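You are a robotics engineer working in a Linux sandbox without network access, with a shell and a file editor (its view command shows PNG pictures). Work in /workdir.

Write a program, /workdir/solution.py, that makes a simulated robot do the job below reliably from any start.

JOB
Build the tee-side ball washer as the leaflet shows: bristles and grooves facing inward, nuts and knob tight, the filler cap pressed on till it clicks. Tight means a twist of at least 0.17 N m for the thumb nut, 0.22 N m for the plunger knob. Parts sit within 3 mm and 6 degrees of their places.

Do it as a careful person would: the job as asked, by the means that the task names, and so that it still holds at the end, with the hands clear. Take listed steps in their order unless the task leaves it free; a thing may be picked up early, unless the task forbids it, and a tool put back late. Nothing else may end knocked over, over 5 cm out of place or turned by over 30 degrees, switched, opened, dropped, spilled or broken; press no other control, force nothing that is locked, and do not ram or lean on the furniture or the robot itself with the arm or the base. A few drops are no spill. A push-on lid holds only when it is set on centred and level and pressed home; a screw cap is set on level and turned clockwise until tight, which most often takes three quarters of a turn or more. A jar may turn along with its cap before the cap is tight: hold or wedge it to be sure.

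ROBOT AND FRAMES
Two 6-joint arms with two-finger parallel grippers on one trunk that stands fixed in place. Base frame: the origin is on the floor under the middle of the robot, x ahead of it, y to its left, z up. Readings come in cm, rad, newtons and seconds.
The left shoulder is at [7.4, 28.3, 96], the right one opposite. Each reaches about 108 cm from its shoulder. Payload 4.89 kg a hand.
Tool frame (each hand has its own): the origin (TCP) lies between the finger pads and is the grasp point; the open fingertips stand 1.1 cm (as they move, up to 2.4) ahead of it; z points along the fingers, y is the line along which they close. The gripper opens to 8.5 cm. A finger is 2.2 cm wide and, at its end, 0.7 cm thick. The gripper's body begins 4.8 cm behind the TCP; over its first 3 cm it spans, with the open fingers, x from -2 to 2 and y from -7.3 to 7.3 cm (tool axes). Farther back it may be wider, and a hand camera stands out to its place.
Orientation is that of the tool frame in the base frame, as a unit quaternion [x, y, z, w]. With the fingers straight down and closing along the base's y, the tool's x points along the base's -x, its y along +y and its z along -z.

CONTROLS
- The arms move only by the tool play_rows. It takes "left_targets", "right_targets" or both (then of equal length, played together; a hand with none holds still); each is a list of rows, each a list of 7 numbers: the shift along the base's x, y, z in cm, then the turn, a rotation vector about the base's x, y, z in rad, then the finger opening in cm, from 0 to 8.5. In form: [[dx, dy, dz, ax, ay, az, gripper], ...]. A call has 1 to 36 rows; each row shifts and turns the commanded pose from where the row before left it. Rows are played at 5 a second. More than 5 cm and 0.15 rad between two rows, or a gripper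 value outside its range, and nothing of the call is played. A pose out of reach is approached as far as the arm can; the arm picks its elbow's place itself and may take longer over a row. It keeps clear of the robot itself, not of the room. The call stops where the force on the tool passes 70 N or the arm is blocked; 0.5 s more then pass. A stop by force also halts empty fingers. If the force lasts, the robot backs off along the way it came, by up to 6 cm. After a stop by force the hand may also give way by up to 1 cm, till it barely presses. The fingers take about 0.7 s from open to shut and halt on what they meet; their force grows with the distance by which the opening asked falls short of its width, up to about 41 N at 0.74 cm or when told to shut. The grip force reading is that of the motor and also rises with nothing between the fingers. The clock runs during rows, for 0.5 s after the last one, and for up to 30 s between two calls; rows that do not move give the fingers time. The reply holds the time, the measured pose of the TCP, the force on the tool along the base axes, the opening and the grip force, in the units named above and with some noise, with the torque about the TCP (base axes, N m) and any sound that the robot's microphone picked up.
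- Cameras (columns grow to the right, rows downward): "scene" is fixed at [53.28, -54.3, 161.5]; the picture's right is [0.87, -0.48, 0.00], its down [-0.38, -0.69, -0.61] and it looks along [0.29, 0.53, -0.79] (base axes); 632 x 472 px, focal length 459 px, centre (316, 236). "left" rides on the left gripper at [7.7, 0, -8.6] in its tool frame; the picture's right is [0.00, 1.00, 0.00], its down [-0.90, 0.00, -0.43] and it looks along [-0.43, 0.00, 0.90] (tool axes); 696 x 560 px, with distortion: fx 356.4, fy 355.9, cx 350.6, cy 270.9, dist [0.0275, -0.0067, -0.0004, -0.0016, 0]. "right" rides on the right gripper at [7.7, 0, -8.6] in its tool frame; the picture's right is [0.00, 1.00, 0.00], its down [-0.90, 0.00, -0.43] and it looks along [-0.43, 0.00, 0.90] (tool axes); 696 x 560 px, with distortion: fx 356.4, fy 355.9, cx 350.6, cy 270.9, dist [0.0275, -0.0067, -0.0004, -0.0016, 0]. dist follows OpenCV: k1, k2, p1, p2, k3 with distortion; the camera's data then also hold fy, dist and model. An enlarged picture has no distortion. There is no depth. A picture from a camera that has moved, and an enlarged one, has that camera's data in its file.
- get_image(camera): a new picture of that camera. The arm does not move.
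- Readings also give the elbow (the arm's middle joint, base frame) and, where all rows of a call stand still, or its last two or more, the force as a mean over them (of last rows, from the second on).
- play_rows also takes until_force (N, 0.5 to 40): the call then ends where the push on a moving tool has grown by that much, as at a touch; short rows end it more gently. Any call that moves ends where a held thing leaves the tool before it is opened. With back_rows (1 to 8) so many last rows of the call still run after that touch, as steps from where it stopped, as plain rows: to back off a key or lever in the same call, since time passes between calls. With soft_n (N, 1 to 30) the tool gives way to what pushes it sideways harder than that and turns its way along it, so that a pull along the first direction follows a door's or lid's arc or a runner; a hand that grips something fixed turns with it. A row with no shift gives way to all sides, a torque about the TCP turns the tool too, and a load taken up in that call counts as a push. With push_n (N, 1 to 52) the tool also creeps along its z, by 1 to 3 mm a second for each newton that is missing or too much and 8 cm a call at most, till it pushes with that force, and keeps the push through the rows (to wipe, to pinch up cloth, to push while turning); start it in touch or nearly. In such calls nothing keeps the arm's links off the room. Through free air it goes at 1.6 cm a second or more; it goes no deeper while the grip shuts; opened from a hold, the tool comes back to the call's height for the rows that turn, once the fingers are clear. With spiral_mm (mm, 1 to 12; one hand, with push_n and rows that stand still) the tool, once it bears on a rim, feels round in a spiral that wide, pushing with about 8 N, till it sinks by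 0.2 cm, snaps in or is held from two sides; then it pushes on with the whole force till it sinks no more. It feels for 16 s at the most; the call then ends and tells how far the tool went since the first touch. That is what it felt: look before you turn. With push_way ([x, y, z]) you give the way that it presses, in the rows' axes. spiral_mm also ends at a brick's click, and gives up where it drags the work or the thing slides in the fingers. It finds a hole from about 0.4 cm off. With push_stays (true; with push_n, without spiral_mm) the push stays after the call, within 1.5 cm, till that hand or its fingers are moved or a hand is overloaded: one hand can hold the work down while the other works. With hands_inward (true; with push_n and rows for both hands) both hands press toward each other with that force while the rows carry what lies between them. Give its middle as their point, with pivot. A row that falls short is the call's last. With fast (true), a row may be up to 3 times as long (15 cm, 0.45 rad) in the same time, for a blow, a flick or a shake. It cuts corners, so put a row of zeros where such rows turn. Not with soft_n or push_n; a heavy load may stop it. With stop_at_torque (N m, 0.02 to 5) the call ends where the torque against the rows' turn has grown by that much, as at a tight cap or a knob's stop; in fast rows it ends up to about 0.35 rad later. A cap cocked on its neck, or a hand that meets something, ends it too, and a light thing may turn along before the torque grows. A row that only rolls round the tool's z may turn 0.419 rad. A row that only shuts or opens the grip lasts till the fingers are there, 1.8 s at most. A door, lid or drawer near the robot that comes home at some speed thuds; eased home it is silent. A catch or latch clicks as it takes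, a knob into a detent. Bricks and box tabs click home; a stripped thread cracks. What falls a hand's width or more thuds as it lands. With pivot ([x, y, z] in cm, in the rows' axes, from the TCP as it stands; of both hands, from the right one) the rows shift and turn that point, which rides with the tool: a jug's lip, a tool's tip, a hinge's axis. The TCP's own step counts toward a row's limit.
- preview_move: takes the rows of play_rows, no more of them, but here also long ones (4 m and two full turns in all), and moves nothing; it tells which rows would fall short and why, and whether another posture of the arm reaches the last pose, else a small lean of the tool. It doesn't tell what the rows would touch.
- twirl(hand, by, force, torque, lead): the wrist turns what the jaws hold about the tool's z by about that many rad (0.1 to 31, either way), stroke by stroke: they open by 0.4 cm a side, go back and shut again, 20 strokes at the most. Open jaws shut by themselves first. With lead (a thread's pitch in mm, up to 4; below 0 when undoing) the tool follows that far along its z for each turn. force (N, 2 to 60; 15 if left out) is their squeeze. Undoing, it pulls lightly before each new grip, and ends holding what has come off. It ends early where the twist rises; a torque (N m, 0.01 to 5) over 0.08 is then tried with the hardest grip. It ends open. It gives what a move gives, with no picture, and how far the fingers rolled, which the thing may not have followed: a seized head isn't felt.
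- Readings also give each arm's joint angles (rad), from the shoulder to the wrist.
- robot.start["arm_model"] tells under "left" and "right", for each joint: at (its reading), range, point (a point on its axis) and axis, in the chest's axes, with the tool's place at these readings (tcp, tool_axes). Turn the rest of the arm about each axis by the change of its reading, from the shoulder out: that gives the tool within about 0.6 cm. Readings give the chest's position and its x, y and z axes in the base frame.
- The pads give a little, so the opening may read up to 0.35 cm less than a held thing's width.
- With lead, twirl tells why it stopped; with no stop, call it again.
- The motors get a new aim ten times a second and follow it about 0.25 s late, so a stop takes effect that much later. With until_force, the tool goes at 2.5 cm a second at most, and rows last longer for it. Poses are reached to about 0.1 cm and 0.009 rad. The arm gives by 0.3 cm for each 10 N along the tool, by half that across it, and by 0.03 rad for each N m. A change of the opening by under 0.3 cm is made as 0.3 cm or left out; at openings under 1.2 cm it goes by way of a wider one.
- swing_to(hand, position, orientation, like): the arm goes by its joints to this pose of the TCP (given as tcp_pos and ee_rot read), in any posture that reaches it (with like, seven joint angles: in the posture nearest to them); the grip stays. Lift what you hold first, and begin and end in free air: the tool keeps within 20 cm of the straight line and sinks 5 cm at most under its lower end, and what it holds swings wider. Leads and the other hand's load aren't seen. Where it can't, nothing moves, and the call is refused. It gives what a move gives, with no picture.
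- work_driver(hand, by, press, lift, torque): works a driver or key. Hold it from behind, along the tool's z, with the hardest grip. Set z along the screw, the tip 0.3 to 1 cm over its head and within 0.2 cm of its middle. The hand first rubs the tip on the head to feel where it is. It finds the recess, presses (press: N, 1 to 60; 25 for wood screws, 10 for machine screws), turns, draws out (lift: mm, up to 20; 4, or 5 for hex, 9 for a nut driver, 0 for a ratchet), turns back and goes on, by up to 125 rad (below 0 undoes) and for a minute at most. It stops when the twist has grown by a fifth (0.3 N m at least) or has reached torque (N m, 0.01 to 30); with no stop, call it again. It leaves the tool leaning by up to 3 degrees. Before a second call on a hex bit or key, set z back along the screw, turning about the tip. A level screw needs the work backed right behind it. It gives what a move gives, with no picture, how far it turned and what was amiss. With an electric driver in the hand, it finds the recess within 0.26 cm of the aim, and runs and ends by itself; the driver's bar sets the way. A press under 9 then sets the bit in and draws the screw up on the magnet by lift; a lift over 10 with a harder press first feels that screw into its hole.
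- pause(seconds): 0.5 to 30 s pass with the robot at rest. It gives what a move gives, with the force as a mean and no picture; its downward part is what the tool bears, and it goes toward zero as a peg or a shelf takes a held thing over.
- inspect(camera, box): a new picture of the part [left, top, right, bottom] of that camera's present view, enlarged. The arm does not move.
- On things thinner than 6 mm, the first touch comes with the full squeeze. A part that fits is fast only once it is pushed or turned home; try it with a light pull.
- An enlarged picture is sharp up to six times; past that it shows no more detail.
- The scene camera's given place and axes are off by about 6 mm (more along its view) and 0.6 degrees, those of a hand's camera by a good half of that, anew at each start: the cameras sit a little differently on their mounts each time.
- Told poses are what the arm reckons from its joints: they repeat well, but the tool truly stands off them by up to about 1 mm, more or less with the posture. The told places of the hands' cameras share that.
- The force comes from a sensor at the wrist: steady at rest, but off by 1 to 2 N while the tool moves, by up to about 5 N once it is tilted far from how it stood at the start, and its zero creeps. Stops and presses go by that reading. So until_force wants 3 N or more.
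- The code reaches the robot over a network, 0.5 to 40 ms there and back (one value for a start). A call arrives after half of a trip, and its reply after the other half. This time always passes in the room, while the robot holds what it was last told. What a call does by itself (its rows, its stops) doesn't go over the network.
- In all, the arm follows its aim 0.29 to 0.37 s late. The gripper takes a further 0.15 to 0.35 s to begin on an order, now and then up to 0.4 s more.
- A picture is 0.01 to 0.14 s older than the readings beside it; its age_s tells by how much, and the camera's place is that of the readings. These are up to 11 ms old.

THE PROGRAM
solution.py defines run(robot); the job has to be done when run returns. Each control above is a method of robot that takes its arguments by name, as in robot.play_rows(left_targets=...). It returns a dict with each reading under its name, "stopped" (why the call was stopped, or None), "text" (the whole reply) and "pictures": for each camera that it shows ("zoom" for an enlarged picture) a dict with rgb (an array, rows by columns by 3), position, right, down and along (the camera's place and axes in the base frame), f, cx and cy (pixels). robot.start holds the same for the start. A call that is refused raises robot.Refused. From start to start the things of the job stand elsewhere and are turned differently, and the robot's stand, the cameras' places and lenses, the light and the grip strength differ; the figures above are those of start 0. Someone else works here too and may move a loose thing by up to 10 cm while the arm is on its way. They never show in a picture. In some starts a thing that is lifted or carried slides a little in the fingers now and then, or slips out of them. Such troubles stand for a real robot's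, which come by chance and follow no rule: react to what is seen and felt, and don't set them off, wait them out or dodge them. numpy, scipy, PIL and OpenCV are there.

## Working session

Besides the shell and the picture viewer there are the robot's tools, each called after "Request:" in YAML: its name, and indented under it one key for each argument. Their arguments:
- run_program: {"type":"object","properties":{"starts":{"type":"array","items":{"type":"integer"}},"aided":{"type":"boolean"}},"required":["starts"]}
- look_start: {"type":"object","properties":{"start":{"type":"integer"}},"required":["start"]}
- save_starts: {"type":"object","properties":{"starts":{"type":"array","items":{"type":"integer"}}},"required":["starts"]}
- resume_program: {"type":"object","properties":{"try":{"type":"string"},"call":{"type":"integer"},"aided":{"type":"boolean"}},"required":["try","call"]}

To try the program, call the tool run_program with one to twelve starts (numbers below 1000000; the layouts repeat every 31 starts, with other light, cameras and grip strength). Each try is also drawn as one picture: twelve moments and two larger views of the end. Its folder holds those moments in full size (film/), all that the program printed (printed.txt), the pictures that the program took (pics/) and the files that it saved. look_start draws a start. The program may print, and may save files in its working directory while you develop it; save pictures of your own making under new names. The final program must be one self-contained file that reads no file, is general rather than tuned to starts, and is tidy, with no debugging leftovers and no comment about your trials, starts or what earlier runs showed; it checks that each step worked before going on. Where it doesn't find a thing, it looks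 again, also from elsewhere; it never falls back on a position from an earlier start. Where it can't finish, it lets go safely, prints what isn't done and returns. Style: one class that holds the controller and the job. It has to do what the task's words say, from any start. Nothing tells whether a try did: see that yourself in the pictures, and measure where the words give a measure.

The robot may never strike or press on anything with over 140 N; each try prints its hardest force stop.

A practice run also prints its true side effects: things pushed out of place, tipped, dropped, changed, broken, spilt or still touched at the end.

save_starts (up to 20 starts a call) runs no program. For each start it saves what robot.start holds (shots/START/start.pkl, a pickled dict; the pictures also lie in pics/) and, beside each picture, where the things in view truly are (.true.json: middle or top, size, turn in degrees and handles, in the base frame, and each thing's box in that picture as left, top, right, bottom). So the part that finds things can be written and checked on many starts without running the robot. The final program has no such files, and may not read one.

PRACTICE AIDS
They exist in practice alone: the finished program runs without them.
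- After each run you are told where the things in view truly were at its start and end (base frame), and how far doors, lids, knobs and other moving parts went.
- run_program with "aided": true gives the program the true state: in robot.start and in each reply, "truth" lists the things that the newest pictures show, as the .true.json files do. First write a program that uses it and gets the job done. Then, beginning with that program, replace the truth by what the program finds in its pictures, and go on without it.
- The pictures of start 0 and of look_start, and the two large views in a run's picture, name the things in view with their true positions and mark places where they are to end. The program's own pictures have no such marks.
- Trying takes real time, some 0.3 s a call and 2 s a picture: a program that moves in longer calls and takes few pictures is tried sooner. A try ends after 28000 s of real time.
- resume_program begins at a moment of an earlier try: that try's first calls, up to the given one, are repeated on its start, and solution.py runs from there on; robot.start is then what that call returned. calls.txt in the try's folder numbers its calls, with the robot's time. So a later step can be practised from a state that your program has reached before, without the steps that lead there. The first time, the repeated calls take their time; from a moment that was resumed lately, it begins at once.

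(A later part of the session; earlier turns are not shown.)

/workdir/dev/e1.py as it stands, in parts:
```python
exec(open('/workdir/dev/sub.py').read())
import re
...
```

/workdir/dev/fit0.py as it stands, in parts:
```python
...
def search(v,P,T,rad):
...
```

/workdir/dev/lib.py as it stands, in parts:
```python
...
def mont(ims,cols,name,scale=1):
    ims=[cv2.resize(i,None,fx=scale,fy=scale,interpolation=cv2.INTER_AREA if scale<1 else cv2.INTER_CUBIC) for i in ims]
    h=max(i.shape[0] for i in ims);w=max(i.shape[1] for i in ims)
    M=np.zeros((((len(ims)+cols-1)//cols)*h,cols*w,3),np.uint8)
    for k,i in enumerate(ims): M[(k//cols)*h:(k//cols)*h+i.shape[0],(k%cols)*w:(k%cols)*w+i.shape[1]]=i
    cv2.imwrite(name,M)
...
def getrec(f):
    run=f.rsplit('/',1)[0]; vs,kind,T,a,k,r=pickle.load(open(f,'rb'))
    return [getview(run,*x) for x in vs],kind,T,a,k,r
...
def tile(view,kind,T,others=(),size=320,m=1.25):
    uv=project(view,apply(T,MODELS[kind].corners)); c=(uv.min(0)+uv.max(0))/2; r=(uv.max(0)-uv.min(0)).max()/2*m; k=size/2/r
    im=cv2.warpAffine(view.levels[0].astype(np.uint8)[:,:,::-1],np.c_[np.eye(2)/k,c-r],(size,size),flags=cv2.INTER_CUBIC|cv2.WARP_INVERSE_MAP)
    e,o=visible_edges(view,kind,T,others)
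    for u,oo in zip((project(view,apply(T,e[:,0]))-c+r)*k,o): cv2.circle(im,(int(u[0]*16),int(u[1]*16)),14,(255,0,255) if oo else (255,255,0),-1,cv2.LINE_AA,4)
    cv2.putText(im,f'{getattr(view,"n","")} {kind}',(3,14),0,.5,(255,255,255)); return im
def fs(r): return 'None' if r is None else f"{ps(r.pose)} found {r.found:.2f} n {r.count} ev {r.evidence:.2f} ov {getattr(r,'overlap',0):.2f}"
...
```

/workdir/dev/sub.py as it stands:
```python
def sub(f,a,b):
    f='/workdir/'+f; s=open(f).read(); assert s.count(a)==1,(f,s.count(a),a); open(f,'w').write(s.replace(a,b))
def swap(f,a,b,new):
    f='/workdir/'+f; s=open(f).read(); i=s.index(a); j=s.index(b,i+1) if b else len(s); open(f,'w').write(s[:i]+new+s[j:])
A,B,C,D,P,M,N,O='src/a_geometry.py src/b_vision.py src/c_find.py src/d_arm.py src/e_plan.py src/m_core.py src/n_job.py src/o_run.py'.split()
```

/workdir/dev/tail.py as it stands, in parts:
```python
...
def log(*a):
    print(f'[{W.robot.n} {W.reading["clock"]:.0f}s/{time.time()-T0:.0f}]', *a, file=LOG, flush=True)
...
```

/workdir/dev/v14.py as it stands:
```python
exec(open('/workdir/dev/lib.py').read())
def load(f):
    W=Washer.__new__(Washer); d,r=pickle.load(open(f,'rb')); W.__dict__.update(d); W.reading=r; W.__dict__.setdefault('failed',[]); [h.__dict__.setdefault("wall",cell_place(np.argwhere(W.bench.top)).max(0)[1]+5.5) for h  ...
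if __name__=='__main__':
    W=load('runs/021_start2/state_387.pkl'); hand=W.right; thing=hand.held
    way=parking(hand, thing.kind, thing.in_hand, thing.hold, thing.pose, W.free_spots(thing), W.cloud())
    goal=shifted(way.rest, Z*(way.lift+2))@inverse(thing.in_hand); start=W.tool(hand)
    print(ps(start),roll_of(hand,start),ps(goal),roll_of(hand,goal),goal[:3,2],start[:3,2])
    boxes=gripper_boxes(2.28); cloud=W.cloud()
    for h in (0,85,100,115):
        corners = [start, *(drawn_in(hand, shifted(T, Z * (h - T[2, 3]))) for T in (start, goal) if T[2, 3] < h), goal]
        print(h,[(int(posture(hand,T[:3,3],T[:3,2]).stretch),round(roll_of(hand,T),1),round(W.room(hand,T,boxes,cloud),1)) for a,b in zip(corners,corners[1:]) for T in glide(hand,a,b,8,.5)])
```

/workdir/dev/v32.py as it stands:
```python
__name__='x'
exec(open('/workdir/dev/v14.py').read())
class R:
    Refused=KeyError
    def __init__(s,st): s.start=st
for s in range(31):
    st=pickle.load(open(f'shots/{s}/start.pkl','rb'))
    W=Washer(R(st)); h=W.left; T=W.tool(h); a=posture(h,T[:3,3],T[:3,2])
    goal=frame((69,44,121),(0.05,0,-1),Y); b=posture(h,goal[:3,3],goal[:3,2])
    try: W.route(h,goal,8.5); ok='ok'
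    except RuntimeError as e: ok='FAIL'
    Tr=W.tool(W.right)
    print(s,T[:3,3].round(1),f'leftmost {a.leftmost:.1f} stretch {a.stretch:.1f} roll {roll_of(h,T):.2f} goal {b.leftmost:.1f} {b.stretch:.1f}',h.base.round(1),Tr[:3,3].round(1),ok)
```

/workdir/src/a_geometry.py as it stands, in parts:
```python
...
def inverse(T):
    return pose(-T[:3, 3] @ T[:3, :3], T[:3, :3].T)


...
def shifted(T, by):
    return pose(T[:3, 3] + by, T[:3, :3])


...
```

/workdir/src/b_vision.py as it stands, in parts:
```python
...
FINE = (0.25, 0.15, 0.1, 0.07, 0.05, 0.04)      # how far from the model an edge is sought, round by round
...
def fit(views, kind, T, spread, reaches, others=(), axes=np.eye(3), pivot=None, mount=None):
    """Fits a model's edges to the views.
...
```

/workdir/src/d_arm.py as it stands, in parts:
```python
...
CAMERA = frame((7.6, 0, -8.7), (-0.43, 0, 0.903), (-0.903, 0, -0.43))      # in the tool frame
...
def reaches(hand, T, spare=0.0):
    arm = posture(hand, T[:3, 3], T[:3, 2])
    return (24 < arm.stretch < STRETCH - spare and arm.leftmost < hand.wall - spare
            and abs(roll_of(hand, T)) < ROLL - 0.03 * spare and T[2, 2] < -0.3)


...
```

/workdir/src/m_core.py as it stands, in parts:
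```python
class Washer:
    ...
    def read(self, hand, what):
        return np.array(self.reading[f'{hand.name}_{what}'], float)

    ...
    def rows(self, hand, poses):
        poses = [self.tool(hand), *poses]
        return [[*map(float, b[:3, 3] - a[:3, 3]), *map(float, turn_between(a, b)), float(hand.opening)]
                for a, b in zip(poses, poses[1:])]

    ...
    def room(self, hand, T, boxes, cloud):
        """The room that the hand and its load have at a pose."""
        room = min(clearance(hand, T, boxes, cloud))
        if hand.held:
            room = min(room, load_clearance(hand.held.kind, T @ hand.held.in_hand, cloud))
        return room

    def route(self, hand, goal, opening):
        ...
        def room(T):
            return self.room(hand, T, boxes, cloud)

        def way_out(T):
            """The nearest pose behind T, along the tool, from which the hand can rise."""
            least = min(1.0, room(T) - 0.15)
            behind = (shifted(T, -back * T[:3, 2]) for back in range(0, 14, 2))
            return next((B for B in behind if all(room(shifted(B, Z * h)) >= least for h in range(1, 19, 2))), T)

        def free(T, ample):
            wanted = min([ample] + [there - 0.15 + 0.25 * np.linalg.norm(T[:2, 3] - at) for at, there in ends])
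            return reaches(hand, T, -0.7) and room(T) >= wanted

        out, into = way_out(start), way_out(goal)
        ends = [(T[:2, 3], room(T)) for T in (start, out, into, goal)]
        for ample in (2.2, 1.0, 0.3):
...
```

```bash
cd /workdir && cat > /tmp/e.py <<'E'
exec(open('/workdir/dev/sub.py').read())
sub(M,"""            return reaches(hand, T, -0.7) and room(T) >= wanted

        out, into = way_out(start), way_out(goal)
""","""            return reaches(hand, T, spare) and room(T) >= wanted

        spare = next((spare for spare in np.arange(-0.7, -15, -1) if reaches(hand, start, spare + 0.2)), -0.7)
        out, into = way_out(start), way_out(goal)
""")
E
python /tmp/e.py; python dev/v32.py | grep -c ok; dev/L 028_start30 490 665 200 | grep -v "^[0-9]* fit \(cover\|tub\)" | head -150
```

```text
31
491 fit nut 491 [105.23 -36.67 74. ] y1.8 f0.75 n64 d [0.01 0.06 0. ] [ 0.1 0.1 -0.1]
495 took nut [105.01, -36.6, 79.26] F [-0.9, 0.5, -1.4] T [-0.05, -0.15, -0.02] op 2.16 gf 25.6 
496 fit nut 496 [105.29 -36.65 76.52] y1.7 f0.98 n41 d [ 0.04 -0.01 0.02] [ 0.1 -0. -0.1]
496 fit nut 496 [105.29 -36.65 76.52] y1.7 f0.98 n41 d [ 0.04 -0.01 0.02] [ 0.1 -0. -0.1]
496 fit nut 496 [105.4 -36.68 76.45] y1.7 f0.97 n40 d [ 0.15 -0.04 -0.05] [-0.1 -0.6 -0.1]
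496 fit nut 496 [105.16 -36.63 76.1 ] y1.8 f0.19 n47 d [-0.08 0.01 -0.1 ] [-0.5 -2. -0. ]
496 fit nut 496 [105.37 -36.69 75.97] y1.8 f0.19 n47 d [ 0.12 -0.04 0.07] [-0.7 -2.8 -0. ]
496 fit nut 496 [105.29 -36.66 75.67] y1.8 f0.21 n52 d [ 0.04 -0.02 0.07] [0. 0.1 0. ]
496 in_hand [0.844 0.002 2.624] [-23.1 -0.1 -52.4] op 2.16
496 load TRUE-EST [-0.09 0.06 0.04] yaw -127.0 tilt 1 (est 1.7 0.3)
496 parking [ 89.6 -46.4 74. ] yaw 1.7 tilt 0.0 lift 0.00 cost 1.1
498 fit nut 498 [ 89.58 -46.43 77.03] y1.8 f0.98 n42 d [ 0.02 -0.02 0.01] [ 0.1 -0. -0.1]
498 fit nut 498 [ 89.58 -46.43 77.03] y1.7 f0.98 n42 d [-0.02 -0.01 -0.01] [ 0.1 -0. -0.1]
498 fit nut 498 [ 89.7 -46.47 76.96] y1.8 f0.98 n41 d [ 0.14 -0.05 -0.06] [-0. -0.5 -0.1]
498 fit nut 498 [ 89.46 -46.41 76.61] y1.9 f0.19 n47 d [-0.1 0.01 -0.12] [-0.5 -2.2 0. ]
498 fit nut 498 [ 89.67 -46.47 76.48] y1.9 f0.19 n48 d [ 0.1 -0.05 0.06] [-0.7 -3. 0. ]
498 fit nut 498 [ 89.6 -46.46 76.17] y1.9 f0.19 n53 d [ 0.03 -0.04 0.05] [0. 0.2 0. ]
498 in_hand [ 0.868 -0.012 2.624] [-23.1 -0.1 -52.4] op 2.16
498 load TRUE-EST [-0.08 0.03 0.03] yaw -127.0 tilt 1 (est 1.8 0.2)
499 > rows r until_force=3 [89.33, -46.36, 76.78] F [-0.9, 0.2, -0.1] T [0.01, -0.1, 0.0] op 2.12 gf 25.7 stopped in row 20 TOUCH 
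505 recognise nut [503, 505] [ 89.55 -46.37 74.03] yaw 0.2 tilt 0.0 found 0.86 n 128 ev 0.51 ov 0.75 0.6s
505 located nut TRUE-EST [ 0.05 -0.03 -0.04] yaw -127.0 tilt 0 (est 0.2 0.0)
505 picks nut right tool [ 89.55 -46.37 76.68] yaw -179.8 tilt 180.0 w 2.28 op 4.279 cost 1.2 1.7s
507 fit nut 507 [ 89.57 -46.42 74. ] y0.2 f0.89 n64 d [ 0.02 -0.05 -0. ] [ 0.1 -0. -0. ]
510 took nut [89.51, -46.45, 79.12] F [-0.3, 0.5, -0.3] T [-0.06, -0.01, -0.01] op 2.28 gf 25.4 
511 fit nut 511 [ 89.66 -46.45 76.44] y0.2 f0.95 n44 d [ 0.17 -0.01 0. ] [ 0. -0.1 0. ]
511 fit nut 511 [ 89.66 -46.45 76.44] y0.2 f0.95 n44 d [ 0.17 -0.01 0. ] [ 0. -0.1 0. ]
511 fit nut 511 [ 89.67 -46.45 76.44] y0.2 f0.98 n44 d [ 0.18 -0.01 -0. ] [ 0. -0.9 -0. ]
511 fit nut 511 [ 89.77 -46.45 76.33] y0.2 f0.91 n44 d [ 0.27 -0.01 0.19] [ 0. -1.5 0. ]
511 fit nut 511 [ 89.31 -46.43 75.79] y0.2 f0.12 n48 d [-0.19 0.02 -0.05] [ 0. -1.4 0. ]
511 fit nut 511 [ 89.49 -46.41 75.53] y0.2 f0.14 n51 d [-0. 0.03 -0.01] [ 0. -1.5 0. ]
511 in_hand [-0.154 -0.008 2.68 ] [ 0.2 -0. -57.3] op 2.28
511 load TRUE-EST [-0.06 0.05 0.12] yaw -127.0 tilt 0 (est 0.2 0.2)
513 fit nut 513 [66.99 0.59 93.26] y18.7 f0.98 n44 d [0.16 0.05 0. ] [ 0. -0. 0.]
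513 fit nut 513 [66.99 0.59 93.26] y18.7 f1.00 n44 d [0. 0. 0.] [ 0. -0. 0.]
513 fit nut 513 [66.98 0.59 93.28] y18.7 f0.95 n44 d [0.16 0.04 0.02] [ 0.2 -0.6 0. ]
513 fit nut 513 [67.08 0.62 93.17] y18.7 f0.98 n44 d [0.25 0.08 0.21] [ 0.5 -1.3 0. ]
513 fit nut 513 [66.65 0.49 92.61] y18.7 f0.17 n48 d [-0.17 -0.06 -0.05] [ 0.3 -0.9 -0. ]
513 fit nut 513 [66.81 0.57 92.39] y18.7 f0.16 n51 d [-0.01 0.03 0.03] [ 1. -3. 0.]
513 in_hand [-0.157 -0.01 2.68 ] [ 0.2 -0. -57.3] op 2.28
513 load TRUE-EST [-0.09 0.01 0.1 ] yaw -109.0 tilt 0 (est 18.7 0.1)
518 > rows r until_force=5 [65.9, 0.23, 91.68] F [-0.1, -0.1, 0.3] T [0.01, 0.02, 0.02] op 2.28 gf 26.0 stopped in row 10 TOUCH 
521 > rows r until_force=5 [65.74, 0.2, 91.66] F [0.0, 0.5, 0.4] T [-0.05, 0.05, 0.02] op 2.28 gf 25.9 stopped in row 10 TOUCH 
524 > rows r until_force=5 [65.81, 0.14, 91.67] F [-0.6, 0.3, 0.9] T [-0.03, -0.03, 0.04] op 2.28 gf 25.8 stopped in row 10 TOUCH 
528 > rows r until_force=5 [65.82, 0.27, 91.68] F [-0.3, 0.4, 0.4] T [-0.04, -0.01, 0.03] op 2.28 gf 25.8 stopped in row 10 TOUCH 
531 > rows r until_force=5 [65.94, 0.25, 91.66] F [-0.4, 0.1, 0.7] T [-0.02, -0.03, 0.03] op 2.28 gf 25.7 stopped in row 10 TOUCH 
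536 > rows r until_force=5 [65.76, 0.13, 91.67] F [-0.3, 0.3, 0.5] T [-0.03, -0.01, 0.04] op 2.28 gf 25.8 stopped in row 10 TOUCH 
539 > rows r until_force=5 [65.77, 0.28, 91.66] F [-0.4, 0.4, 0.6] T [-0.03, -0.03, 0.02] op 2.28 gf 26.0 stopped in row 10 TOUCH 
545 > rows r until_force=5 [65.95, 0.18, 91.66] F [-0.2, 0.3, 0.2] T [-0.04, -0.02, 0.02] op 2.28 gf 25.6 stopped in row 3 TOUCH 
546 > rows r [65.95, 0.18, 91.66] F [-0.5, 0.2, -0.2] T [-0.01, -0.04, 0.02] op 2.96 gf 0.0 heard: thud, thud
547 > rows r [65.93, 0.18, 94.65] F [0.0, 0.5, -0.7] T [-0.05, 0.03, 0.0] op 2.96 gf 0.0 heard: thud, thud, thud, thud
549 fit nut 549 [66.01 0.31 87.86] y-115.8 f0.33 n61 d [-0. 0.01 0.06] [ 0. 0. -0.]
549 fit nut 549 [66. 0.31 87.87] y-115.8 f0.31 n61 d [-0.01 0.01 -0.33] [ 0. -0. -0.]
549 fit nut 549 [66.01 0.31 88.55] y-115.8 f0.09 n64 d [-0. 0.01 -0.05] [ 0. -0. -0.]
549 fit nut 549 [66.01 0.3 89.05] y-115.8 f0.08 n64 d [ 0. -0. 0.05] [ 0. 0. -0.]
549 TROUBLE RuntimeError('the thumb nut is not on its seat') @ gauge < screw_down < fit_part
562 stock 1.2s [553, 554, 556, 557] tub [72.5 3.7 81.5] -116/0; block [86.8 34.5 76. ] -81/0; knob [ 97.4 -13.2 75.7] -0/2; bumper [ 61.4 -34.7 74.4] 130/1; cap [ 90.5 -33.5 75.2] 163/95
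562 STEP nut
564 fit nut 564 [66.05 0.27 87.71] y-116.1 f0.20 n61 d [ 0.01 -0.01 -0.09] [ 0. -0. 0.]
564 fit nut 564 [66.03 0.28 88.31] y-116.1 f0.27 n64 d [-0. -0. 0.11] [-0. 0. 0.]
564 fit nut 564 [66.03 0.28 88.73] y-116.1 f0.27 n64 d [-0.01 -0. 0.13] [-0. 0. -0.]
564 fit nut 564 [66.03 0.28 89.23] y-116.2 f0.17 n64 d [-0. 0. 0.23] [-0. -0. -0.1]
564 TROUBLE RuntimeError('the thumb nut is not on its seat') @ gauge < screw_down < fit_part
583 glimpses [579, 581, 583] [[68.1, 5.7, 76.8]]
590 recognise nut [586, 588, 590] [68.28 4.9 76.52] yaw 153.3 tilt 90.0 found 0.62 n 86 ev 0.07 ov 0.36 3.2s
590 located nut TRUE-EST [ 2.57 5.21 11.78] yaw -136.0 tilt 0 (est 153.3 90.0)
590 hunt nut [66. 0.] astray [68.28 4.9 76.52] yaw 153.3 tilt 90.0 TRUE-EST [ 2.57 5.21 11.78] yaw -136.0 tilt 0 (est 153.3 90.0) 6s
590 stock 1.3s [568, 569, 571, 572] tub [72.4 3.8 81.6] -115/0; block [86.8 34.5 76. ] -81/0; knob [ 97.4 -13.1 75.7] -2/1; bumper [ 61.4 -34.7 74.6] 130/5; cap [ 90.5 -33.5 75.2] 91/77
590 STEP nut
596 recognise nut [592, 594, 596] [68.86 6.14 76.56] yaw 158.6 tilt 90.0 found 0.67 n 61 ev 0.08 ov 0.25 1.7s
596 located nut TRUE-EST [ 2.43 4.97 11.74] yaw -136.0 tilt 0 (est 158.6 90.0)
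596 picks nut None 23.4s
596 picks nut None 27.3s
596 dragging None 64.1s
596 TROUBLE RuntimeError('neither hand can take the thumb nut') @ drag < bring_near < fetch < put_on < fit_part
609 stock 1.7s [600, 601, 603, 604] tub [72.4 3.6 81.5] -115/0; block [86.8 34.5 76. ] -81/0; knob [ 97.4 -13.1 75.7] -1/1; bumper [ 61.4 -34.7 74.5] 131/8; cap [ 90.4 -33.5 75.4] 92/81
609 STEP nut
616 recognise nut [612, 614, 616] None 0.6s
622 glimpses [618, 620, 622] []
622 hunt nut [69. 6.] None 2s
628 stock 1.5s [624, 625, 627, 628] tub [72.4 3.6 81.5] -115/0; block [86.8 34.5 76. ] -81/0; knob [ 97.4 -13.2 75.7] 0/3; bumper [ 61.4 -34.6 74.4] 129/1; cap [ 90.5 -33.5 75. ] 165/92
635 glimpses [631, 633, 635] []
635 hunt nut [72. 4.] None 2s
641 stock 1.6s [637, 638, 640, 641] tub [72.4 3.6 81.5] -115/0; block [86.8 34.5 76. ] -81/0; knob [ 97.4 -13.1 75.7] -0/0; bumper [ 61.4 -34.7 75.1] 128/10; cap [ 90.3 -33.5 75.7] 89/79
648 glimpses [644, 646, 648] []
648 hunt nut [87. 35.] None 0s
654 stock 1.8s [650, 651, 653, 654] tub [72.4 3.6 81.5] -115/0; block [86.8 34.5 76. ] -81/0; knob [ 97.4 -13.1 75.7] -1/1; bumper [ 61.4 -34.7 74.5] 130/6; cap [ 90.4 -33.5 75.4] 94/81
660 stock 1.7s [656, 657, 659, 660] tub [72.4 3.6 81.5] -115/0; block [86.8 34.5 76. ] -81/0; knob [ 97.4 -13.2 75.7] 1/2; bumper [ 61.4 -34.7 74.4] 129/2; cap [ 90.3 -33.5 75.6] 91/76
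660 TROUBLE RuntimeError('the thumb nut is not to be seen') @ find < fetch < put_on < fit_part
```

```bash
cd /workdir && dev/L 028_start22 415 505 200 | grep -v "^[0-9]* fit \(nut\)" | head -70
```

```text
421 took nut [69.7, -18.94, 79.32] F [0.1, -0.1, -1.7] T [0.03, 0.0, -0.03] op 2.11 gf 34.2 
422 in_hand [-0.111 -0.02 2.919] [ 1.7 0. -57.3] op 2.11
422 load TRUE-EST [-0.09 0.07 0.16] yaw 66.0 tilt 0 (est -1.4 1.6)
424 in_hand [-0.213 -0.013 2.984] [ 1.2 0. -57.3] op 2.11
424 load TRUE-EST [-0.11 -0.06 0.21] yaw 101.0 tilt 1 (est 33.6 0.6)
425 fit cover 425 [76.84 3.7 86.2 ] y138.7 f0.90 n145 d [ 0.07 -0.01 -0. ] [-0. -0. 0.1]
432 > rows r until_force=5 [75.18, 10.65, 91.9] F [-0.1, -0.3, 0.3] T [0.01, -0.07, 0.0] op 2.11 gf 34.1 stopped in row 10 TOUCH 
437 > rows r until_force=5 [75.07, 10.62, 91.91] F [0.6, 0.3, 0.4] T [-0.04, 0.06, 0.0] op 2.11 gf 34.0 stopped in row 10 TOUCH 
442 > rows r until_force=5 [75.21, 10.64, 91.9] F [-0.2, 0.1, 0.7] T [-0.02, -0.04, 0.01] op 2.11 gf 33.8 stopped in row 10 TOUCH 
448 > rows r until_force=5 [75.07, 10.69, 91.88] F [-0.3, -0.7, 0.7] T [0.05, 0.04, 0.0] op 2.11 gf 33.7 stopped in row 4 TOUCH 
449 > rows r [75.07, 10.69, 91.87] F [0.1, -0.2, -0.2] T [0.0, 0.01, 0.01] op 3.04 gf 0.0 heard: thud
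452 fit cover 452 [76.81 3.71 86.22] y138.8 f0.86 n132 d [-0.03 0.01 0.02] [-0. 0. 0.]
452 TROUBLE RuntimeError('the thumb nut is not on its seat') @ gauge < screw_down < fit_part
466 stock 1.4s [457, 458, 460, 461] tub [76.8 3.9 81.5] 139/0; block [76.9 28. 76. ] -114/0; knob [ 79.1 -52.1 76.1] -0/2; bumper [ 89.6 -48.7 74.5] 27/1; cap [ 87.6 -31.7 75.4] 88/73
466 STEP nut
468 fit cover 468 [76.83 3.74 86.22] y138.8 f0.82 n83 d [ 0.03 -0.04 0.02] [-0. -0. -0.3]
468 TROUBLE RuntimeError('the thumb nut is not on its seat') @ gauge < screw_down < fit_part
488 glimpses [484, 486, 488] [[66.5, 11.0, 74.8], [80.0, 7.7, 76.8]]
494 recognise nut [490, 492, 494] [66.44 10.97 75.13] yaw 0.2 tilt 180.0 found 0.72 n 245 ev 0.42 ov 0.64 3.4s
494 located nut TRUE-EST [-0.04 0.03 -0.04] yaw 96.0 tilt 180 (est 0.2 180.0)
494 hunt nut [75. 11.] astray [66.44 10.97 75.08] yaw 0.2 tilt 180.0 TRUE-EST [-0.04 0.03 -0.04] yaw 96.0 tilt 180 (est 0.2 180.0) 4s
494 stock 1.6s [472, 473, 475, 476] tub [76.8 3.9 81.5] 139/0; block [76.9 28. 76. ] -114/0; knob [ 79.1 -52. 76.1] -0/2; bumper [ 89.6 -48.6 74.5] 27/1; cap [ 87.5 -31.7 75.5] 99/72
494 STEP nut
500 recognise nut [496, 498, 500] [66.45 10.95 75.1 ] yaw -2.9 tilt 180.0 found 0.79 n 248 ev 0.58 ov 0.77 2.9s
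500 located nut TRUE-EST [-0.05 0.05 -0.04] yaw 96.0 tilt 180 (est -2.9 180.0)
500 picks nut None 16.8s
500 picks nut right tool [65.13 11.8 76.12] yaw -32.9 tilt 116.0 w 2.28 op 4.279 cost 12.9 17.8s
502 TROUBLE RuntimeError('the right hand fell short') @ go < travel < take < bring_near < fetch < put_on < fit_part
```

```bash
cd /workdir && cat > dev/nuts.py <<'E'
import sys,re,glob,numpy as np
kind=sys.argv[1]
for d in sorted(sum([glob.glob(a) for a in sys.argv[2:]],[])):
    cur=None; rows=[]
    for l in open(d+'/log.txt'):
        m=re.match(r'\[(\d+) (\d+)s/(\d+)\]\s+(.*)',l)
        if not m: continue
        n,t,rt,s=m.groups()
        if s.startswith('STEP'):
            cur=None
            if s[5:]==kind: cur=dict(n=n,t=[],h=None,err=None,op=None); rows.append(cur)
        elif cur:
            if s.startswith('in_hand'): cur['h']=np.array(s.split('[')[1].split(']')[0].split(),float); cur['t']=[]; cur['op']=s.split()[-1]
            if s.startswith('load TRUE'): cur['err']=s.split('[')[1].split(']')[0]
            if 'until_force=5' in s and 'TOUCH' in s:
                p=eval('['+s.split('[')[1].split(']')[0]+']'); cur['t'].append((p,s.split()[2],re.search(r'row (\d+)',s).group(1)))
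    for c in rows:
        if c['t']:
            p0=np.array(c['t'][0][0])
            print(d[5:],c['n'],c['t'][0][1],'h',c['h'].round(2),'err',' '.join(c['err'].split()) if c['err'] else '','|',' '.join(f"{p[2]-abs(c['h'][2])-74:.2f}r{r}" for p,_,r in c['t']),'| off',(np.array(c['t'][-1][0])-p0)[:2].round(2))
E
python dev/nuts.py nut 'runs/028*' 'runs/026*'
```

```text
026_start10 364 r h [-0.1   0.02  2.71] err -0.04 -0.03 -0.05 | 14.41r4 | off [0. 0.]
026_start10 404 l h [-0.07 -0.04  2.61] err -0.08 0.05 -0.04 | 14.40r4 | off [0. 0.]
026_start10 443 l h [ 0.11 -0.03  2.94] err -0.13 -0.09 0.02 | 14.38r6 | off [0. 0.]
026_start10 520 r h [-0.01 -0.02  2.71] err -0.05 0.03 -0.03 | 15.13r10 15.11r11 15.13r11 15.12r10 14.41r5 | off [0.13 0.05]
026_start11 284 r h [0.05 0.01 2.72] err -0.09 -0.11 0. | 15.09r10 15.09r9 15.01r10 14.39r6 | off [0.12 0.13]
026_start11 335 r h [-0.01  0.03  2.8 ] err -0.09 -0.1 0.02 | 14.41r6 | off [0. 0.]
026_start11 378 r h [ 0.   -0.02  2.78] err -0.08 -0.04 0.07 | 14.36r5 | off [0. 0.]
026_start11 415 r h [ 0.03 -0.    2.83] err -0.06 -0.02 0.05 | 14.40r6 | off [0. 0.]
026_start12 227 r h [-0.05  0.01  2.72] err -0.01 -0.1 0.03 | 14.41r6 | off [0. 0.]
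026_start12 287 r h [-0.08  0.07  2.74] err -0.06 -0.11 0.01 | 14.39r6 | off [0. 0.]
026_start12 325 r h [-0.    0.04  2.68] err -0.07 -0.13 0.04 | 14.36r6 | off [0. 0.]
026_start12 360 r h [-0.05  0.    2.7 ] err -0.12 -0.05 0.04 | 14.41r4 | off [0. 0.]
026_start13 316 r h [-0.06 -0.01  2.78] err -0.1 -0.04 0.04 | 14.43r4 | off [0. 0.]
026_start14 277 r h [-0.05  0.01  2.81] err -0.05 -0.01 -0.02 | 14.40r6 | off [0. 0.]
026_start14 315 r h [-0.02 -0.01  2.77] err -0.04 -0.07 0.04 | 14.34r4 | off [0. 0.]
026_start14 355 r h [-0.04 -0.01  2.69] err -0.01 0.05 -0.01 | 14.41r4 | off [0. 0.]
026_start14 393 r h [-0.06 -0.02  2.69] err -0.08 -0. 0.04 | 14.40r4 | off [0. 0.]
026_start15 270 r h [-0.1   0.03  2.67] err -0.14 -0.03 -0.02 | 14.40r4 | off [0. 0.]
026_start15 308 r h [-0.04  0.    2.91] err -0.04 -0.03 -0.13 | 14.51r3 | off [0. 0.]
026_start15 346 r h [0.02 0.   2.69] err -0.06 -0.02 0.01 | 14.41r4 | off [0. 0.]
026_start15 397 r h [0.01 0.02 2.67] err -0.13 -0.02 0.02 | 14.40r4 | off [0. 0.]
026_start16 275 r h [-0.03  0.03  2.79] err -0.05 -0.09 0. | 14.39r5 | off [0. 0.]
026_start16 313 r h [-0.05  0.02  2.65] err -0.05 -0.09 -0.01 | 15.09r10 15.09r9 15.09r10 14.39r6 | off [0.11 0.13]
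026_start16 363 r h [0.03 0.01 2.75] err -0.09 -0.04 0.03 | 14.37r4 | off [0. 0.]
026_start16 399 r h [-0.06 -0.    2.79] err -0.05 -0.03 -0.04 | 14.39r5 | off [0. 0.]
026_start17 251 r h [-0.02  0.03  2.78] err -0.01 -0.05 -0.03 | 14.43r5 | off [0. 0.]
026_start17 289 l h [ 0.04 -0.05  2.63] err 0. 0.06 0.06 | 14.41r6 | off [0. 0.]
026_start17 364 r h [-0.07 -0.03  2.82] err -0.14 -0.05 0.08 | 14.40r6 | off [0. 0.]
026_start17 401 r h [-0.12 -0.01  2.7 ] err -0.02 -0.05 -0.01 | 14.41r4 | off [0. 0.]
026_start18 241 r h [-0.03  0.01  2.64] err 0.01 -0.03 -0.05 | 14.44r5 | off [0. 0.]
026_start18 278 r h [0.01 0.01 2.68] err 0.03 0.01 0.02 | 14.41r6 | off [0. 0.]
026_start18 317 r h [-0.04 -0.01  2.77] err -0.01 -0.01 -0. | 14.37r4 | off [0. 0.]
026_start18 354 r h [-0.08 -0.    3.03] err -0.03 -0.08 0. | 14.45r7 | off [0. 0.]
026_start19 378 r h [-0.05  0.01  2.84] err -0.1 -0.07 0.04 | 14.30r5 | off [0. 0.]
026_start19 417 l h [ 0.12 -0.02  2.66] err -0.1 0.06 0.06 | 14.41r5 | off [0. 0.]
026_start19 505 r h [0.07 0.06 2.77] err -0.04 0.01 -0.07 | 14.40r6 | off [0. 0.]
026_start19 539 r h [-0.09  0.05  2.76] err -0.06 -0.07 -0.04 | 14.41r7 | off [0. 0.]
026_start20 226 r h [-0.11 -0.01  2.64] err -0.07 -0.02 0.07 | 15.09r10 15.07r10 15.08r10 15.08r10 14.36r7 | off [0.1  0.06]
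026_start20 282 r h [-0.02 -0.02  2.7 ] err 0.01 0.04 0.01 | 14.40r6 | off [0. 0.]
026_start20 320 r h [-0.02  0.01  2.64] err -0.1 -0.07 -0.04 | 14.41r4 | off [0. 0.]
026_start20 410 r h [-0.04  0.03  2.83] err -0.06 -0.05 0. | 14.40r4 | off [0. 0.]
026_start21 303 r h [-0.03  0.02  2.83] err 0.02 -0.04 0.05 | 14.42r4 | off [0. 0.]
026_start21 338 r h [-0.01  0.02  2.82] err -0.02 0.02 0.01 | 14.40r4 | off [0. 0.]
026_start21 373 r h [0.02 0.03 2.65] err 0.02 -0.02 0.05 | 14.39r5 | off [0. 0.]
026_start21 409 r h [0.08 0.03 2.65] err -0.05 0. 0.06 | 14.40r4 | off [0. 0.]
028_start13 346 r h [-0.06  0.03  2.72] err -0.03 -0.04 -0.01 | 15.13r10 15.13r11 15.10r11 15.12r11 14.42r4 | off [0.1  0.09]
028_start13 399 r h [-0.03  0.    2.78] err -0.08 0. 0.04 | 14.41r6 | off [0. 0.]
028_start13 472 r h [ 0.03 -0.04  2.79] err -0.05 0.03 0.02 | 14.42r5 | off [0. 0.]
028_start13 510 r h [-0.07  0.02  2.75] err -0.08 -0.06 0.02 | 15.10r10 15.10r10 14.38r5 | off [0.11 0.03]
028_start19 273 r h [-0.06  0.04  2.76] err -0.07 -0.02 -0.02 | 14.39r6 | off [0. 0.]
028_start19 312 l h [ 0.07 -0.    2.72] err -0.12 -0.03 -0.01 | 15.08r10 15.06r11 15.05r11 14.38r4 | off [ 0.1  -0.04]
028_start19 404 r h [-0.05  0.05  2.79] err -0.1 -0.03 0.05 | 15.09r10 15.10r10 14.38r5 | off [ 0.13 -0.11]
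028_start19 450 r h [-0.04  0.01  2.71] err -0.06 -0.03 0. | 15.13r10 15.09r11 14.40r4 | off [ 0.06 -0.09]
028_start22 290 r h [ 0.03 -0.02  2.8 ] err -0.01 -0.01 0.08 | 14.39r5 | off [0. 0.]
028_start22 328 r h [ 0.04 -0.02  2.74] err -0.07 -0.01 -0.01 | 14.39r3 | off [0. 0.]
028_start22 370 r h [0.04 0.01 2.9 ] err -0.07 0.09 -0.04 | 14.37r6 | off [0. 0.]
028_start22 408 r h [-0.21 -0.01  2.98] err -0.11 -0.06 0.21 | 14.92r10 14.93r10 14.92r10 14.90r4 | off [-0.11  0.04]
028_start22 515 r h [-0.09 -0.01  2.79] err -0.05 -0. 0.03 | 15.07r10 15.06r10 14.99r10 15.08r10 14.38r6 | off [0.12 0.07]
028_start24 309 r h [-0.02  0.    2.75] err -0.03 -0.02 -0.01 | 14.42r4 | off [0. 0.]
028_start24 349 r h [0.07 0.02 2.72] err 0.01 -0.06 -0.01 | 14.41r6 | off [0. 0.]
028_start24 384 r h [-0.    0.02  2.79] err 0.03 -0.08 0.04 | 14.40r6 | off [0. 0.]
028_start24 422 r h [0.   0.   2.75] err -0.03 -0. -0.01 | 14.40r6 | off [0. 0.]
028_start25 266 r h [-0.02  0.01  2.76] err 0.01 0.01 0. | 14.38r7 | off [0. 0.]
028_start25 303 r h [0.   0.   2.85] err -0.04 0.01 0.01 | 14.40r4 | off [0. 0.]
028_start25 343 r h [0.01 0.01 2.68] err -0.11 0.01 0.06 | 14.41r4 | off [0. 0.]
028_start25 378 r h [-0.04  0.    2.77] err -0.02 -0.05 -0.01 | 14.38r5 | off [0. 0.]
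028_start27 279 r h [-0.09  0.01  2.68] err -0.02 -0.06 0. | 14.38r6 | off [0. 0.]
028_start27 317 r h [-0.08 -0.03  2.8 ] err -0.04 0.02 0.04 | 14.41r4 | off [0. 0.]
028_start27 351 r h [ 0.01 -0.    2.67] err -0.06 -0.04 0.01 | 14.40r6 | off [0. 0.]
028_start27 387 r h [ 0.04 -0.    2.78] err -0.05 -0.05 0.03 | 14.36r6 | off [0. 0.]
028_start28 350 l h [-0.08 -0.02  2.68] err -0.16 0.1 0.09 | 15.08r10 15.09r10 15.08r10 15.09r10 14.35r6 | off [ 0.13 -0.05]
028_start28 438 r h [-0.1   0.02  2.95] err -0.06 0.05 0.04 | 14.44r4 | off [0. 0.]
028_start28 469 l h [-0.1   0.    2.66] err -0.17 0.1 0.02 | 14.40r6 | off [0. 0.]
028_start28 522 l h [-0.06 -0.04  2.76] err -0.1 0. 0.04 | 14.40r7 | off [0. 0.]
028_start29 219 r h [-0.04 -0.04  2.73] err -0.14 0.01 0.07 | 14.38r6 | off [0. 0.]
028_start29 293 l h [-0.04 -0.04  3.05] err -0.09 0.03 0.1 | 14.32r5 | off [0. 0.]
028_start29 333 r h [-0.01  0.01  2.8 ] err -0.06 -0.04 0.05 | 14.40r4 | off [0. 0.]
028_start29 371 r h [0.02 0.02 2.69] err -0.11 -0.03 0.05 | 14.41r4 | off [0. 0.]
028_start30 298 r h [-0.09 -0.03  2.77] err -0.06 -0.02 -0.01 | 15.08r9 15.09r10 15.08r10 15.11r10 14.41r4 | off [0.2  0.04]
028_start30 355 r h [-0.07 -0.01  2.83] err -0.08 0.01 0.08 | 15.07r10 15.08r10 14.37r4 | off [0.09 0.05]
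028_start30 403 r h [-0.1  -0.02  2.76] err -0.1 0.02 0.02 | 14.40r6 | off [0. 0.]
028_start30 485 r h [-0.16 -0.01  2.68] err -0.09 0.01 0.1 | 15.00r10 14.98r10 14.99r10 15.00r10 14.98r10 14.99r10 14.98r10 14.98r3 | off [ 0.05 -0.05]
028_start7 273 r h [-0.06  0.02  2.78] err -0.1 0.01 0.04 | 15.12r10 15.11r11 15.06r11 15.10r11 14.41r6 | off [0.12 0.1 ]
028_start7 334 r h [-0.02  0.02  2.72] err -0.09 0.05 0. | 15.08r10 15.10r10 15.08r10 15.09r10 14.41r4 | off [0.13 0.01]
028_start7 417 r h [0.06 0.02 2.7 ] err -0.12 0.03 0.01 | 15.09r10 15.09r10 15.07r10 15.08r10 14.41r4 | off [0.07 0.13]
028_start7 490 r h [-0.01  0.03  2.65] err -0.06 0.06 0.01 | 15.11r10 15.09r11 15.10r11 15.08r11 14.38r6 | off [0.17 0.09]
```

```bash
cd /workdir && ls runs/028_start7/pics | head -5; python dev/nuts.py knob 'runs/028*' 'runs/026*' | cut -c1-150; python dev/nuts.py cap 'runs/028*' 'runs/026*' | cut -c1-170; for r in runs/028_start*; do grep "gauge nut" $r/log.txt | sed -E 's/.*TRUE-EST \[([^]]*)\].*/\1/' | awk -v r=$r '{x+=$1;y+=$2;z+=$3;n++} END{if(n)printf "%s n=%d %.3f %.3f %.3f\n",r,n,x/n,y/n,z/n}'; done; grep -h "calibrate" runs/028_start*/log.txt | cut -c1-150 | head -40
```

```text
000_left.json
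000_left.png
000_right.json
000_right.png
000_scene.json
026_start10 651 r h [0.05 0.01 3.91] err 0. 0.09 0. | 17.09r5 | off [0. 0.]
026_start11 540 r h [-0.07  0.01  3.93] err -0.06 -0.07 0.04 | 17.10r5 | off [0. 0.]
026_start12 476 r h [-0.01  0.02  3.85] err 0.01 -0.11 -0.02 | 17.10r5 | off [0. 0.]
026_start14 497 r h [ 0.01 -0.01  3.92] err -0.02 0.03 0.01 | 17.07r5 | off [0. 0.]
026_start15 500 l h [ 0.05 -0.02  3.92] err 0.01 0.06 -0.01 | 17.09r4 | off [0. 0.]
026_start16 494 r h [-0.02  0.01  3.85] err -0.05 -0. 0.03 | 17.09r5 | off [0. 0.]
026_start17 575 r h [ 0.01 -0.01  3.92] err -0. -0.06 0.01 | 17.05r5 | off [0. 0.]
026_start18 440 r h [ 0.38 -0.02  3.84] err 0.03 -0.03 -0.01 | 17.11r5 | off [0. 0.]
026_start19 649 r h [-0.01  0.06  3.94] err -0.02 -0.04 0.03 | 17.09r5 | off [0. 0.]
026_start20 524 r h [-0.02 -0.04  3.86] err -0.02 -0.04 -0.01 | 17.15r4 | off [0. 0.]
026_start21 522 r h [-0.02  0.02  3.91] err 0.03 0.01 0.06 | 17.09r5 | off [0. 0.]
028_start13 623 l h [ 0.02 -0.06  3.84] err -0.01 0.08 0.01 | 17.14r5 | off [0. 0.]
028_start19 573 r h [-0.03  0.05  3.9 ] err -0.03 0. -0.02 | 17.09r5 | off [0. 0.]
028_start22 658 r h [-0.   -0.    3.94] err 0.05 0.05 -0.02 | 17.10r4 | off [0. 0.]
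028_start24 542 r h [-0.05  0.02  3.85] err 0.02 -0.04 0.01 | 17.07r5 | off [0. 0.]
028_start25 490 r h [-0.   -0.01  3.92] err -0.02 -0.01 0.01 | 17.08r5 | off [0. 0.]
028_start27 514 r h [-0.02 -0.02  3.84] err 0.01 -0.02 -0.03 | 17.10r5 | off [0. 0.]
028_start28 645 l h [-0.03 -0.    3.97] err -0.05 0.04 -0.06 | 17.11r4 | off [0. 0.]
028_start29 466 r h [ 0.02 -0.01  3.91] err -0.04 -0.01 0. | 17.10r5 | off [0. 0.]
028_start7 619 r h [-0.01  0.01  3.93] err -0.07 0.07 0.05 | 17.10r3 | off [0. 0.]
026_start10 591 r h [-0.06 -0.02  2.83] err  | 13.96r3 | off [0. 0.]
026_start12 416 r h [-0.06  0.03  2.79] err  | 14.47r8 14.48r3 | off [-0.02 -0.08]
026_start15 440 r h [-0.35  0.    3.44] err -0.27 -0.07 0.37 | 14.51r8 | off [0. 0.]
026_start16 433 r h [-0.05  0.02  2.83] err  | 14.49r8 14.48r9 | off [ 0.11 -0.03]
026_start17 440 r h [0.04 0.02 2.98] err  | 14.42r8 14.44r4 | off [-0.06 -0.02]
026_start19 580 r h [-0.03  0.04  2.81] err  | 14.47r8 14.50r9 14.50r9 | off [ 0.06 -0.11]
028_start24 472 r h [0.09 0.01 2.74] err  | 14.60r8 | off [0. 0.]
028_start25 434 r h [-0.04 -0.02  2.86] err  | 14.50r8 14.44r4 | off [-0.05 -0.12]
028_start27 422 r h [ 0.04 -0.03  2.76] err  | 14.51r8 14.52r9 14.49r4 | off [-0.01 -0.14]
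028_start28 578 l h [-0.02 -0.    2.84] err  | 14.48r8 14.51r9 14.49r9 14.49r4 | off [0.02 0.05]
028_start7 540 r h [-0.06  0.01  2.78] err  | 14.48r8 14.46r4 | off [-0.09 -0.07]
runs/028_start13 n=16 -0.048 0.026 0.002
runs/028_start19 n=22 0.016 0.021 -0.099
runs/028_start22 n=16 0.021 0.047 0.002
runs/028_start24 n=16 -0.034 -0.018 0.019
runs/028_start25 n=16 -0.022 0.038 -0.011
runs/028_start27 n=16 0.005 -0.017 0.011
runs/028_start28 n=16 -0.005 0.040 -0.015
runs/028_start29 n=16 -0.024 0.043 0.006
runs/028_start30 n=15 0.007 0.094 0.003
runs/028_start7 n=16 -0.034 0.103 -0.016
[17 30s/42] calibrate right [90.65  5.65 74.  ] yaw 142.8 tilt 0.0 [ 0.144 -0.227 -0.014] [ -3.732   3.437 -12.575]
[28 54s/68] calibrate left [90.6   5.63 74.  ] yaw 142.6 tilt 0.0 [ 0.2   -0.289  0.595] [ 8.274  4.449 -2.566]
[67 156s/210] calibrate left [73.46  1.92 74.  ] yaw 117.8 tilt 0.0 [ 0.163 -0.285  0.606] [ 9.292  5.734 -1.28 ]
[17 30s/44] calibrate right [83.24  8.37 74.  ] yaw -49.9 tilt 0.0 [-0.121 -0.149 -0.128] [-4.127 -6.974 -2.558]
[28 54s/70] calibrate left [83.25  8.44 74.  ] yaw -49.6 tilt 0.0 [ 0.789 -0.336 -0.737] [0.576 7.57  4.066]
[66 154s/206] calibrate left [70.8  4.2 74. ] yaw -50.5 tilt 0.0 [ 0.827 -0.266 -0.729] [3.914 5.585 2.431]
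[17 29s/37] calibrate right [86.64  0.69 74.  ] yaw 155.2 tilt 0.0 [-0.159 -0.052  0.596] [2.198 2.694 2.468]
[28 52s/64] calibrate left [86.62  0.72 74.  ] yaw 155.0 tilt 0.0 [-0.134 -0.298  0.116] [-7.597  0.361 -2.412]
[49 102s/137] calibrate left [77.32  1.36 74.  ] yaw 135.3 tilt 0.0 [-0.238 -0.245  0.079] [-6.837  3.197  2.873]
[84 171s/210] calibrate left [76.86  3.89 74.  ] yaw 139.3 tilt 0.0 [-0.17  -0.143  0.103] [-1.508  2.152 -1.839]
[17 30s/34] calibrate right [80.71  5.2  74.  ] yaw -85.6 tilt 0.0 [0.029 0.125 0.181] [-4.964  0.878  3.029]
[28 53s/62] calibrate left [80.69  5.2  74.  ] yaw -85.2 tilt 0.0 [ 0.279 -0.131  0.087] [1.037 7.587 1.922]
[49 103s/124] calibrate left [69.18  7.25 74.  ] yaw -85.9 tilt 0.0 [ 0.332 -0.162  0.119] [0.079 5.713 0.484]
[17 30s/43] calibrate right [95.22 13.33 74.  ] yaw -6.1 tilt 0.0 [ 0.017 -0.111  0.079] [ 2.422 -6.532 -0.673]
[28 54s/72] calibrate left [95.24 13.31 74.  ] yaw -5.9 tilt 0.0 [ 0.086 -0.355  0.448] [-1.626 -5.38  -0.306]
[82 189s/252] calibrate left [72.65  3.22 74.  ] yaw 0.7 tilt 0.0 [ 0.168 -0.375  0.484] [-2.431 -8.671  1.31 ]
[17 30s/45] calibrate right [90.84  8.81 74.  ] yaw -19.3 tilt 0.0 [0.003 0.1   0.112] [-0.057 -2.224 -7.085]
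[28 54s/72] calibrate left [90.9  8.8 74. ] yaw -19.4 tilt 0.0 [-0.337  0.211 -0.775] [ 4.098  5.773 -9.026]
[95 210s/267] calibrate left [73.47  2.72 74.  ] yaw -37.4 tilt 0.0 [-0.332  0.17  -0.738] [ 3.144  5.81  -6.252]
[17 30s/45] calibrate right [78.59 16.28 74.  ] yaw -42.3 tilt 0.0 [0.237 0.395 0.322] [-1.397  2.643 -6.143]
[28 54s/71] calibrate left [78.5  16.33 74.  ] yaw -41.9 tilt 0.0 [-0.336 -0.183  0.219] [ 3.464 -1.693 -7.941]
[17 29s/35] calibrate right [71.35 -0.44 74.  ] yaw -169.1 tilt 0.0 [-0.288 -0.006  0.543] [-2.623 -0.131 -6.615]
[28 52s/62] calibrate left [71.34 -0.39 74.  ] yaw -168.8 tilt 0.0 [-0.11  -0.258 -0.146] [-0.366  7.161 -1.153]
[17 29s/37] calibrate right [88.92  6.73 74.  ] yaw -145.1 tilt 0.0 [-0.201 -0.628 -0.741] [-0.761 -0.415 -4.941]
[28 52s/64] calibrate left [88.87  6.79 74.  ] yaw -144.9 tilt 0.0 [ 0.315 -0.298 -0.233] [-2.642 -4.601  0.164]
[91 199s/252] calibrate left [73.59  4.28 74.  ] yaw -119.9 tilt 0.0 [ 0.168 -0.203 -0.24 ] [ 1.898  1.424 -0.21 ]
[108 235s/288] calibrate left [72.41  3.68 74.  ] yaw -115.3 tilt 0.0 [ 0.166 -0.188 -0.23 ] [1.967 1.183 1.754]
[17 29s/39] calibrate right [73.62 13.1  74.  ] yaw 77.3 tilt 0.0 [ 0.136 -0.198  0.439] [ 4.906 -0.921  3.927]
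[28 53s/63] calibrate left [73.57 13.21 74.  ] yaw 77.8 tilt 0.0 [-0.224  0.095 -0.052] [ 3.672 -1.838 -3.039]
[69 155s/193] calibrate left [69.29  8.22 74.  ] yaw 102.2 tilt 0.0 [-0.236  0.035 -0.055] [ 1.132 -1.661 -0.676]
```

```bash
cd /workdir && ls runs/028_start7/fit_*nut.pkl | head -12; dev/L 028_start7 273 292 150 | grep -v "rows"; cat > dev/v33.py <<'E'
exec(open('/workdir/dev/lib.py').read())
ims=[]
for f in sys.argv[1:]:
    vs,kind,T,a,k,r=getrec(f); v=vs[0]
    if len(a)>3:
        Tt=v.told@inverse(CAMERA)
    ims.append(tile(v,kind,r.pose,size=480,m=1.3))
mont(ims,3,'/tmp/o.png')
E
```

```text
runs/028_start7/fit_280_nut.pkl
runs/028_start7/fit_284_nut.pkl
runs/028_start7/fit_286_nut.pkl
runs/028_start7/fit_317_nut.pkl
runs/028_start7/fit_324_nut.pkl
runs/028_start7/fit_330_nut.pkl
runs/028_start7/fit_334_nut.pkl
runs/028_start7/fit_341_nut.pkl
runs/028_start7/fit_345_nut.pkl
runs/028_start7/fit_347_nut.pkl
runs/028_start7/fit_356_nut.pkl
runs/028_start7/fit_363_nut.pkl
273 fit tub 273 [69.31 8.19 73.99] y102.1 f0.81 n79 d [-0.01 0.01 -0.01] [-0. -0. 0.3]
273 fit cover 273 [69.3 8.17 86.3 ] y101.5 f0.86 n151 d [-0. -0.02 0.1 ] [-0. 0.5 -0.6]
273 fit cover 273 [69.35 8.18 86.2 ] y101.2 f0.85 n138 d [ 0.04 -0.01 0. ] [ 0. 0. -0.9]
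273 gauge cover 0.13 TRUE-EST [-0.05 0.02 -0. ] yaw 101.0 tilt 0 (est 101.2 0.0)
273 STEP nut
278 recognise nut [276, 278] [ 80.44 -19.12 75.13] yaw 2.1 tilt 0.0 found 0.98 n 127 ev 0.63 ov 0.88 0.5s
278 located nut TRUE-EST [ 0.06 0.12 -0.04] yaw -39.0 tilt 0 (est 2.1 0.0)
278 picks nut right tool [ 80.44 -19.12 77.78] yaw -177.9 tilt 180.0 w 2.28 op 4.279 cost 1.1 2.3s
280 fit nut 280 [ 80.5 -19.12 75. ] y2.0 f0.92 n64 d [ 0.06 0.01 -0. ] [-0. -0. -0.2]
283 took nut [80.48, -19.12, 80.27] F [-0.3, 0.5, -1.0] T [-0.11, -0.06, -0.02] op 2.27 gf 21.0 stops so far: 1, the hardest at 70 N
284 fit nut 284 [ 80.52 -19.1 77.49] y2.0 f0.93 n45 d [ 0.04 0.02 -0. ] [-0. -0. 0.]
284 fit nut 284 [ 80.52 -19.1 77.49] y2.0 f0.93 n45 d [ 0.04 0.02 -0. ] [-0. -0. 0.]
284 fit nut 284 [ 80.55 -19.1 77.45] y2.0 f0.96 n45 d [ 0.07 0.02 -0.04] [-0. -0.4 -0. ]
284 fit nut 284 [ 80.62 -19.1 77.36] y2.0 f0.96 n45 d [0.14 0.02 0.17] [ 0. -1. -0.]
284 fit nut 284 [ 80.57 -19.15 76.94] y2.0 f0.06 n49 d [ 0.09 -0.03 0.05] [ 0. -0.7 -0. ]
284 fit nut 284 [ 80.32 -19.18 76.52] y2.0 f0.25 n55 d [-0.16 -0.06 -0.07] [-0. 0. 0.]
284 in_hand [-0.037 0.021 2.781] [ 0. 0. -57.3] op 2.27
284 load TRUE-EST [-0.12 0.1 -0.03] yaw -39.0 tilt 0 (est 2.0 0.0)
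286 fit nut 286 [65.09 12.19 93.22] y26.7 f0.93 n45 d [ 0.04 0.05 -0. ] [-0. -0. 0.]
286 fit nut 286 [65.09 12.19 93.22] y26.7 f0.93 n45 d [ 0.02 0.01 -0. ] [-0. -0. -0.]
286 fit nut 286 [65.11 12.19 93.2 ] y26.7 f0.96 n45 d [ 0.06 0.06 -0.02] [ 0.2 -0.4 -0. ]
286 fit nut 286 [65.18 12.22 93.11] y26.7 f0.93 n45 d [0.13 0.09 0.19] [ 0.5 -1. -0. ]
286 fit nut 286 [64.89 11.99 92.53] y26.7 f0.21 n52 d [-0.16 -0.15 -0.09] [-0.9 1.8 0. ]
286 fit nut 286 [64.93 12.02 92.27] y26.7 f0.29 n55 d [-0.12 -0.11 -0.05] [-0.2 0.3 0. ]
286 in_hand [-0.061 0.022 2.78 ] [ 0. 0. -57.3] op 2.27
286 load TRUE-EST [-0.1 0.01 0.04] yaw -14.0 tilt 0 (est 26.7 0.2)
287 fit cover 287 [69.34 8.08 86.26] y101.1 f0.94 n141 d [-0. -0.09 0.06] [-0.1 0. -0.2]
```

```bash
cd /workdir && cat > dev/v33.py <<'E'
exec(open('/workdir/dev/lib.py').read())
ims=[]
for f in sys.argv[1:]:
    vs,kind,T,a,k,r=getrec(f); v=vs[0]
    if len(a)>3:
        hid=v.hidden
        # refit from the as-taken guess: the saved one is the last (slid) guess
        T0=shifted(T,Z*0.9); r=fit(vs,kind,T0,(0.15,0.1,0.01,0.005,0.005,0.015),FINE,(),a[3],a[4]+Z*0)
    print(f,fs(r))
    ims.append(tile(v,kind,r.pose,size=520,m=1.3))
mont(ims,3,'/tmp/o.png')
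E
python dev/v33.py runs/028_start7/fit_{280,286}_nut.pkl runs/028_start30/fit_{507,513}_nut.pkl runs/028_start22/fit_{424,422}_nut.pkl
```

```text
runs/028_start7/fit_280_nut.pkl [ 80.5   -19.116  75.   ] yaw 1.98 tilt 0.04 found 0.92 n 64 ev 0.57 ov 0.00
runs/028_start7/fit_286_nut.pkl [65.094 12.185 93.22 ] yaw 26.74 tilt 0.18 found 0.93 n 45 ev 0.43 ov 0.00
runs/028_start30/fit_507_nut.pkl [ 89.572 -46.418  73.999] yaw 0.22 tilt 0.12 found 0.89 n 64 ev 0.54 ov 0.00
runs/028_start30/fit_513_nut.pkl [66.987  0.59  93.26 ] yaw 18.74 tilt 0.10 found 0.98 n 44 ev 0.42 ov 0.00
runs/028_start22/fit_424_nut.pkl [74.889 10.672 93.337] yaw 33.63 tilt 1.70 found 0.85 n 40 ev 0.33 ov 0.00
runs/028_start22/fit_422_nut.pkl [ 69.696 -18.967  76.517] yaw -1.44 tilt 0.14 found 0.85 n 40 ev 0.32 ov 0.00
```

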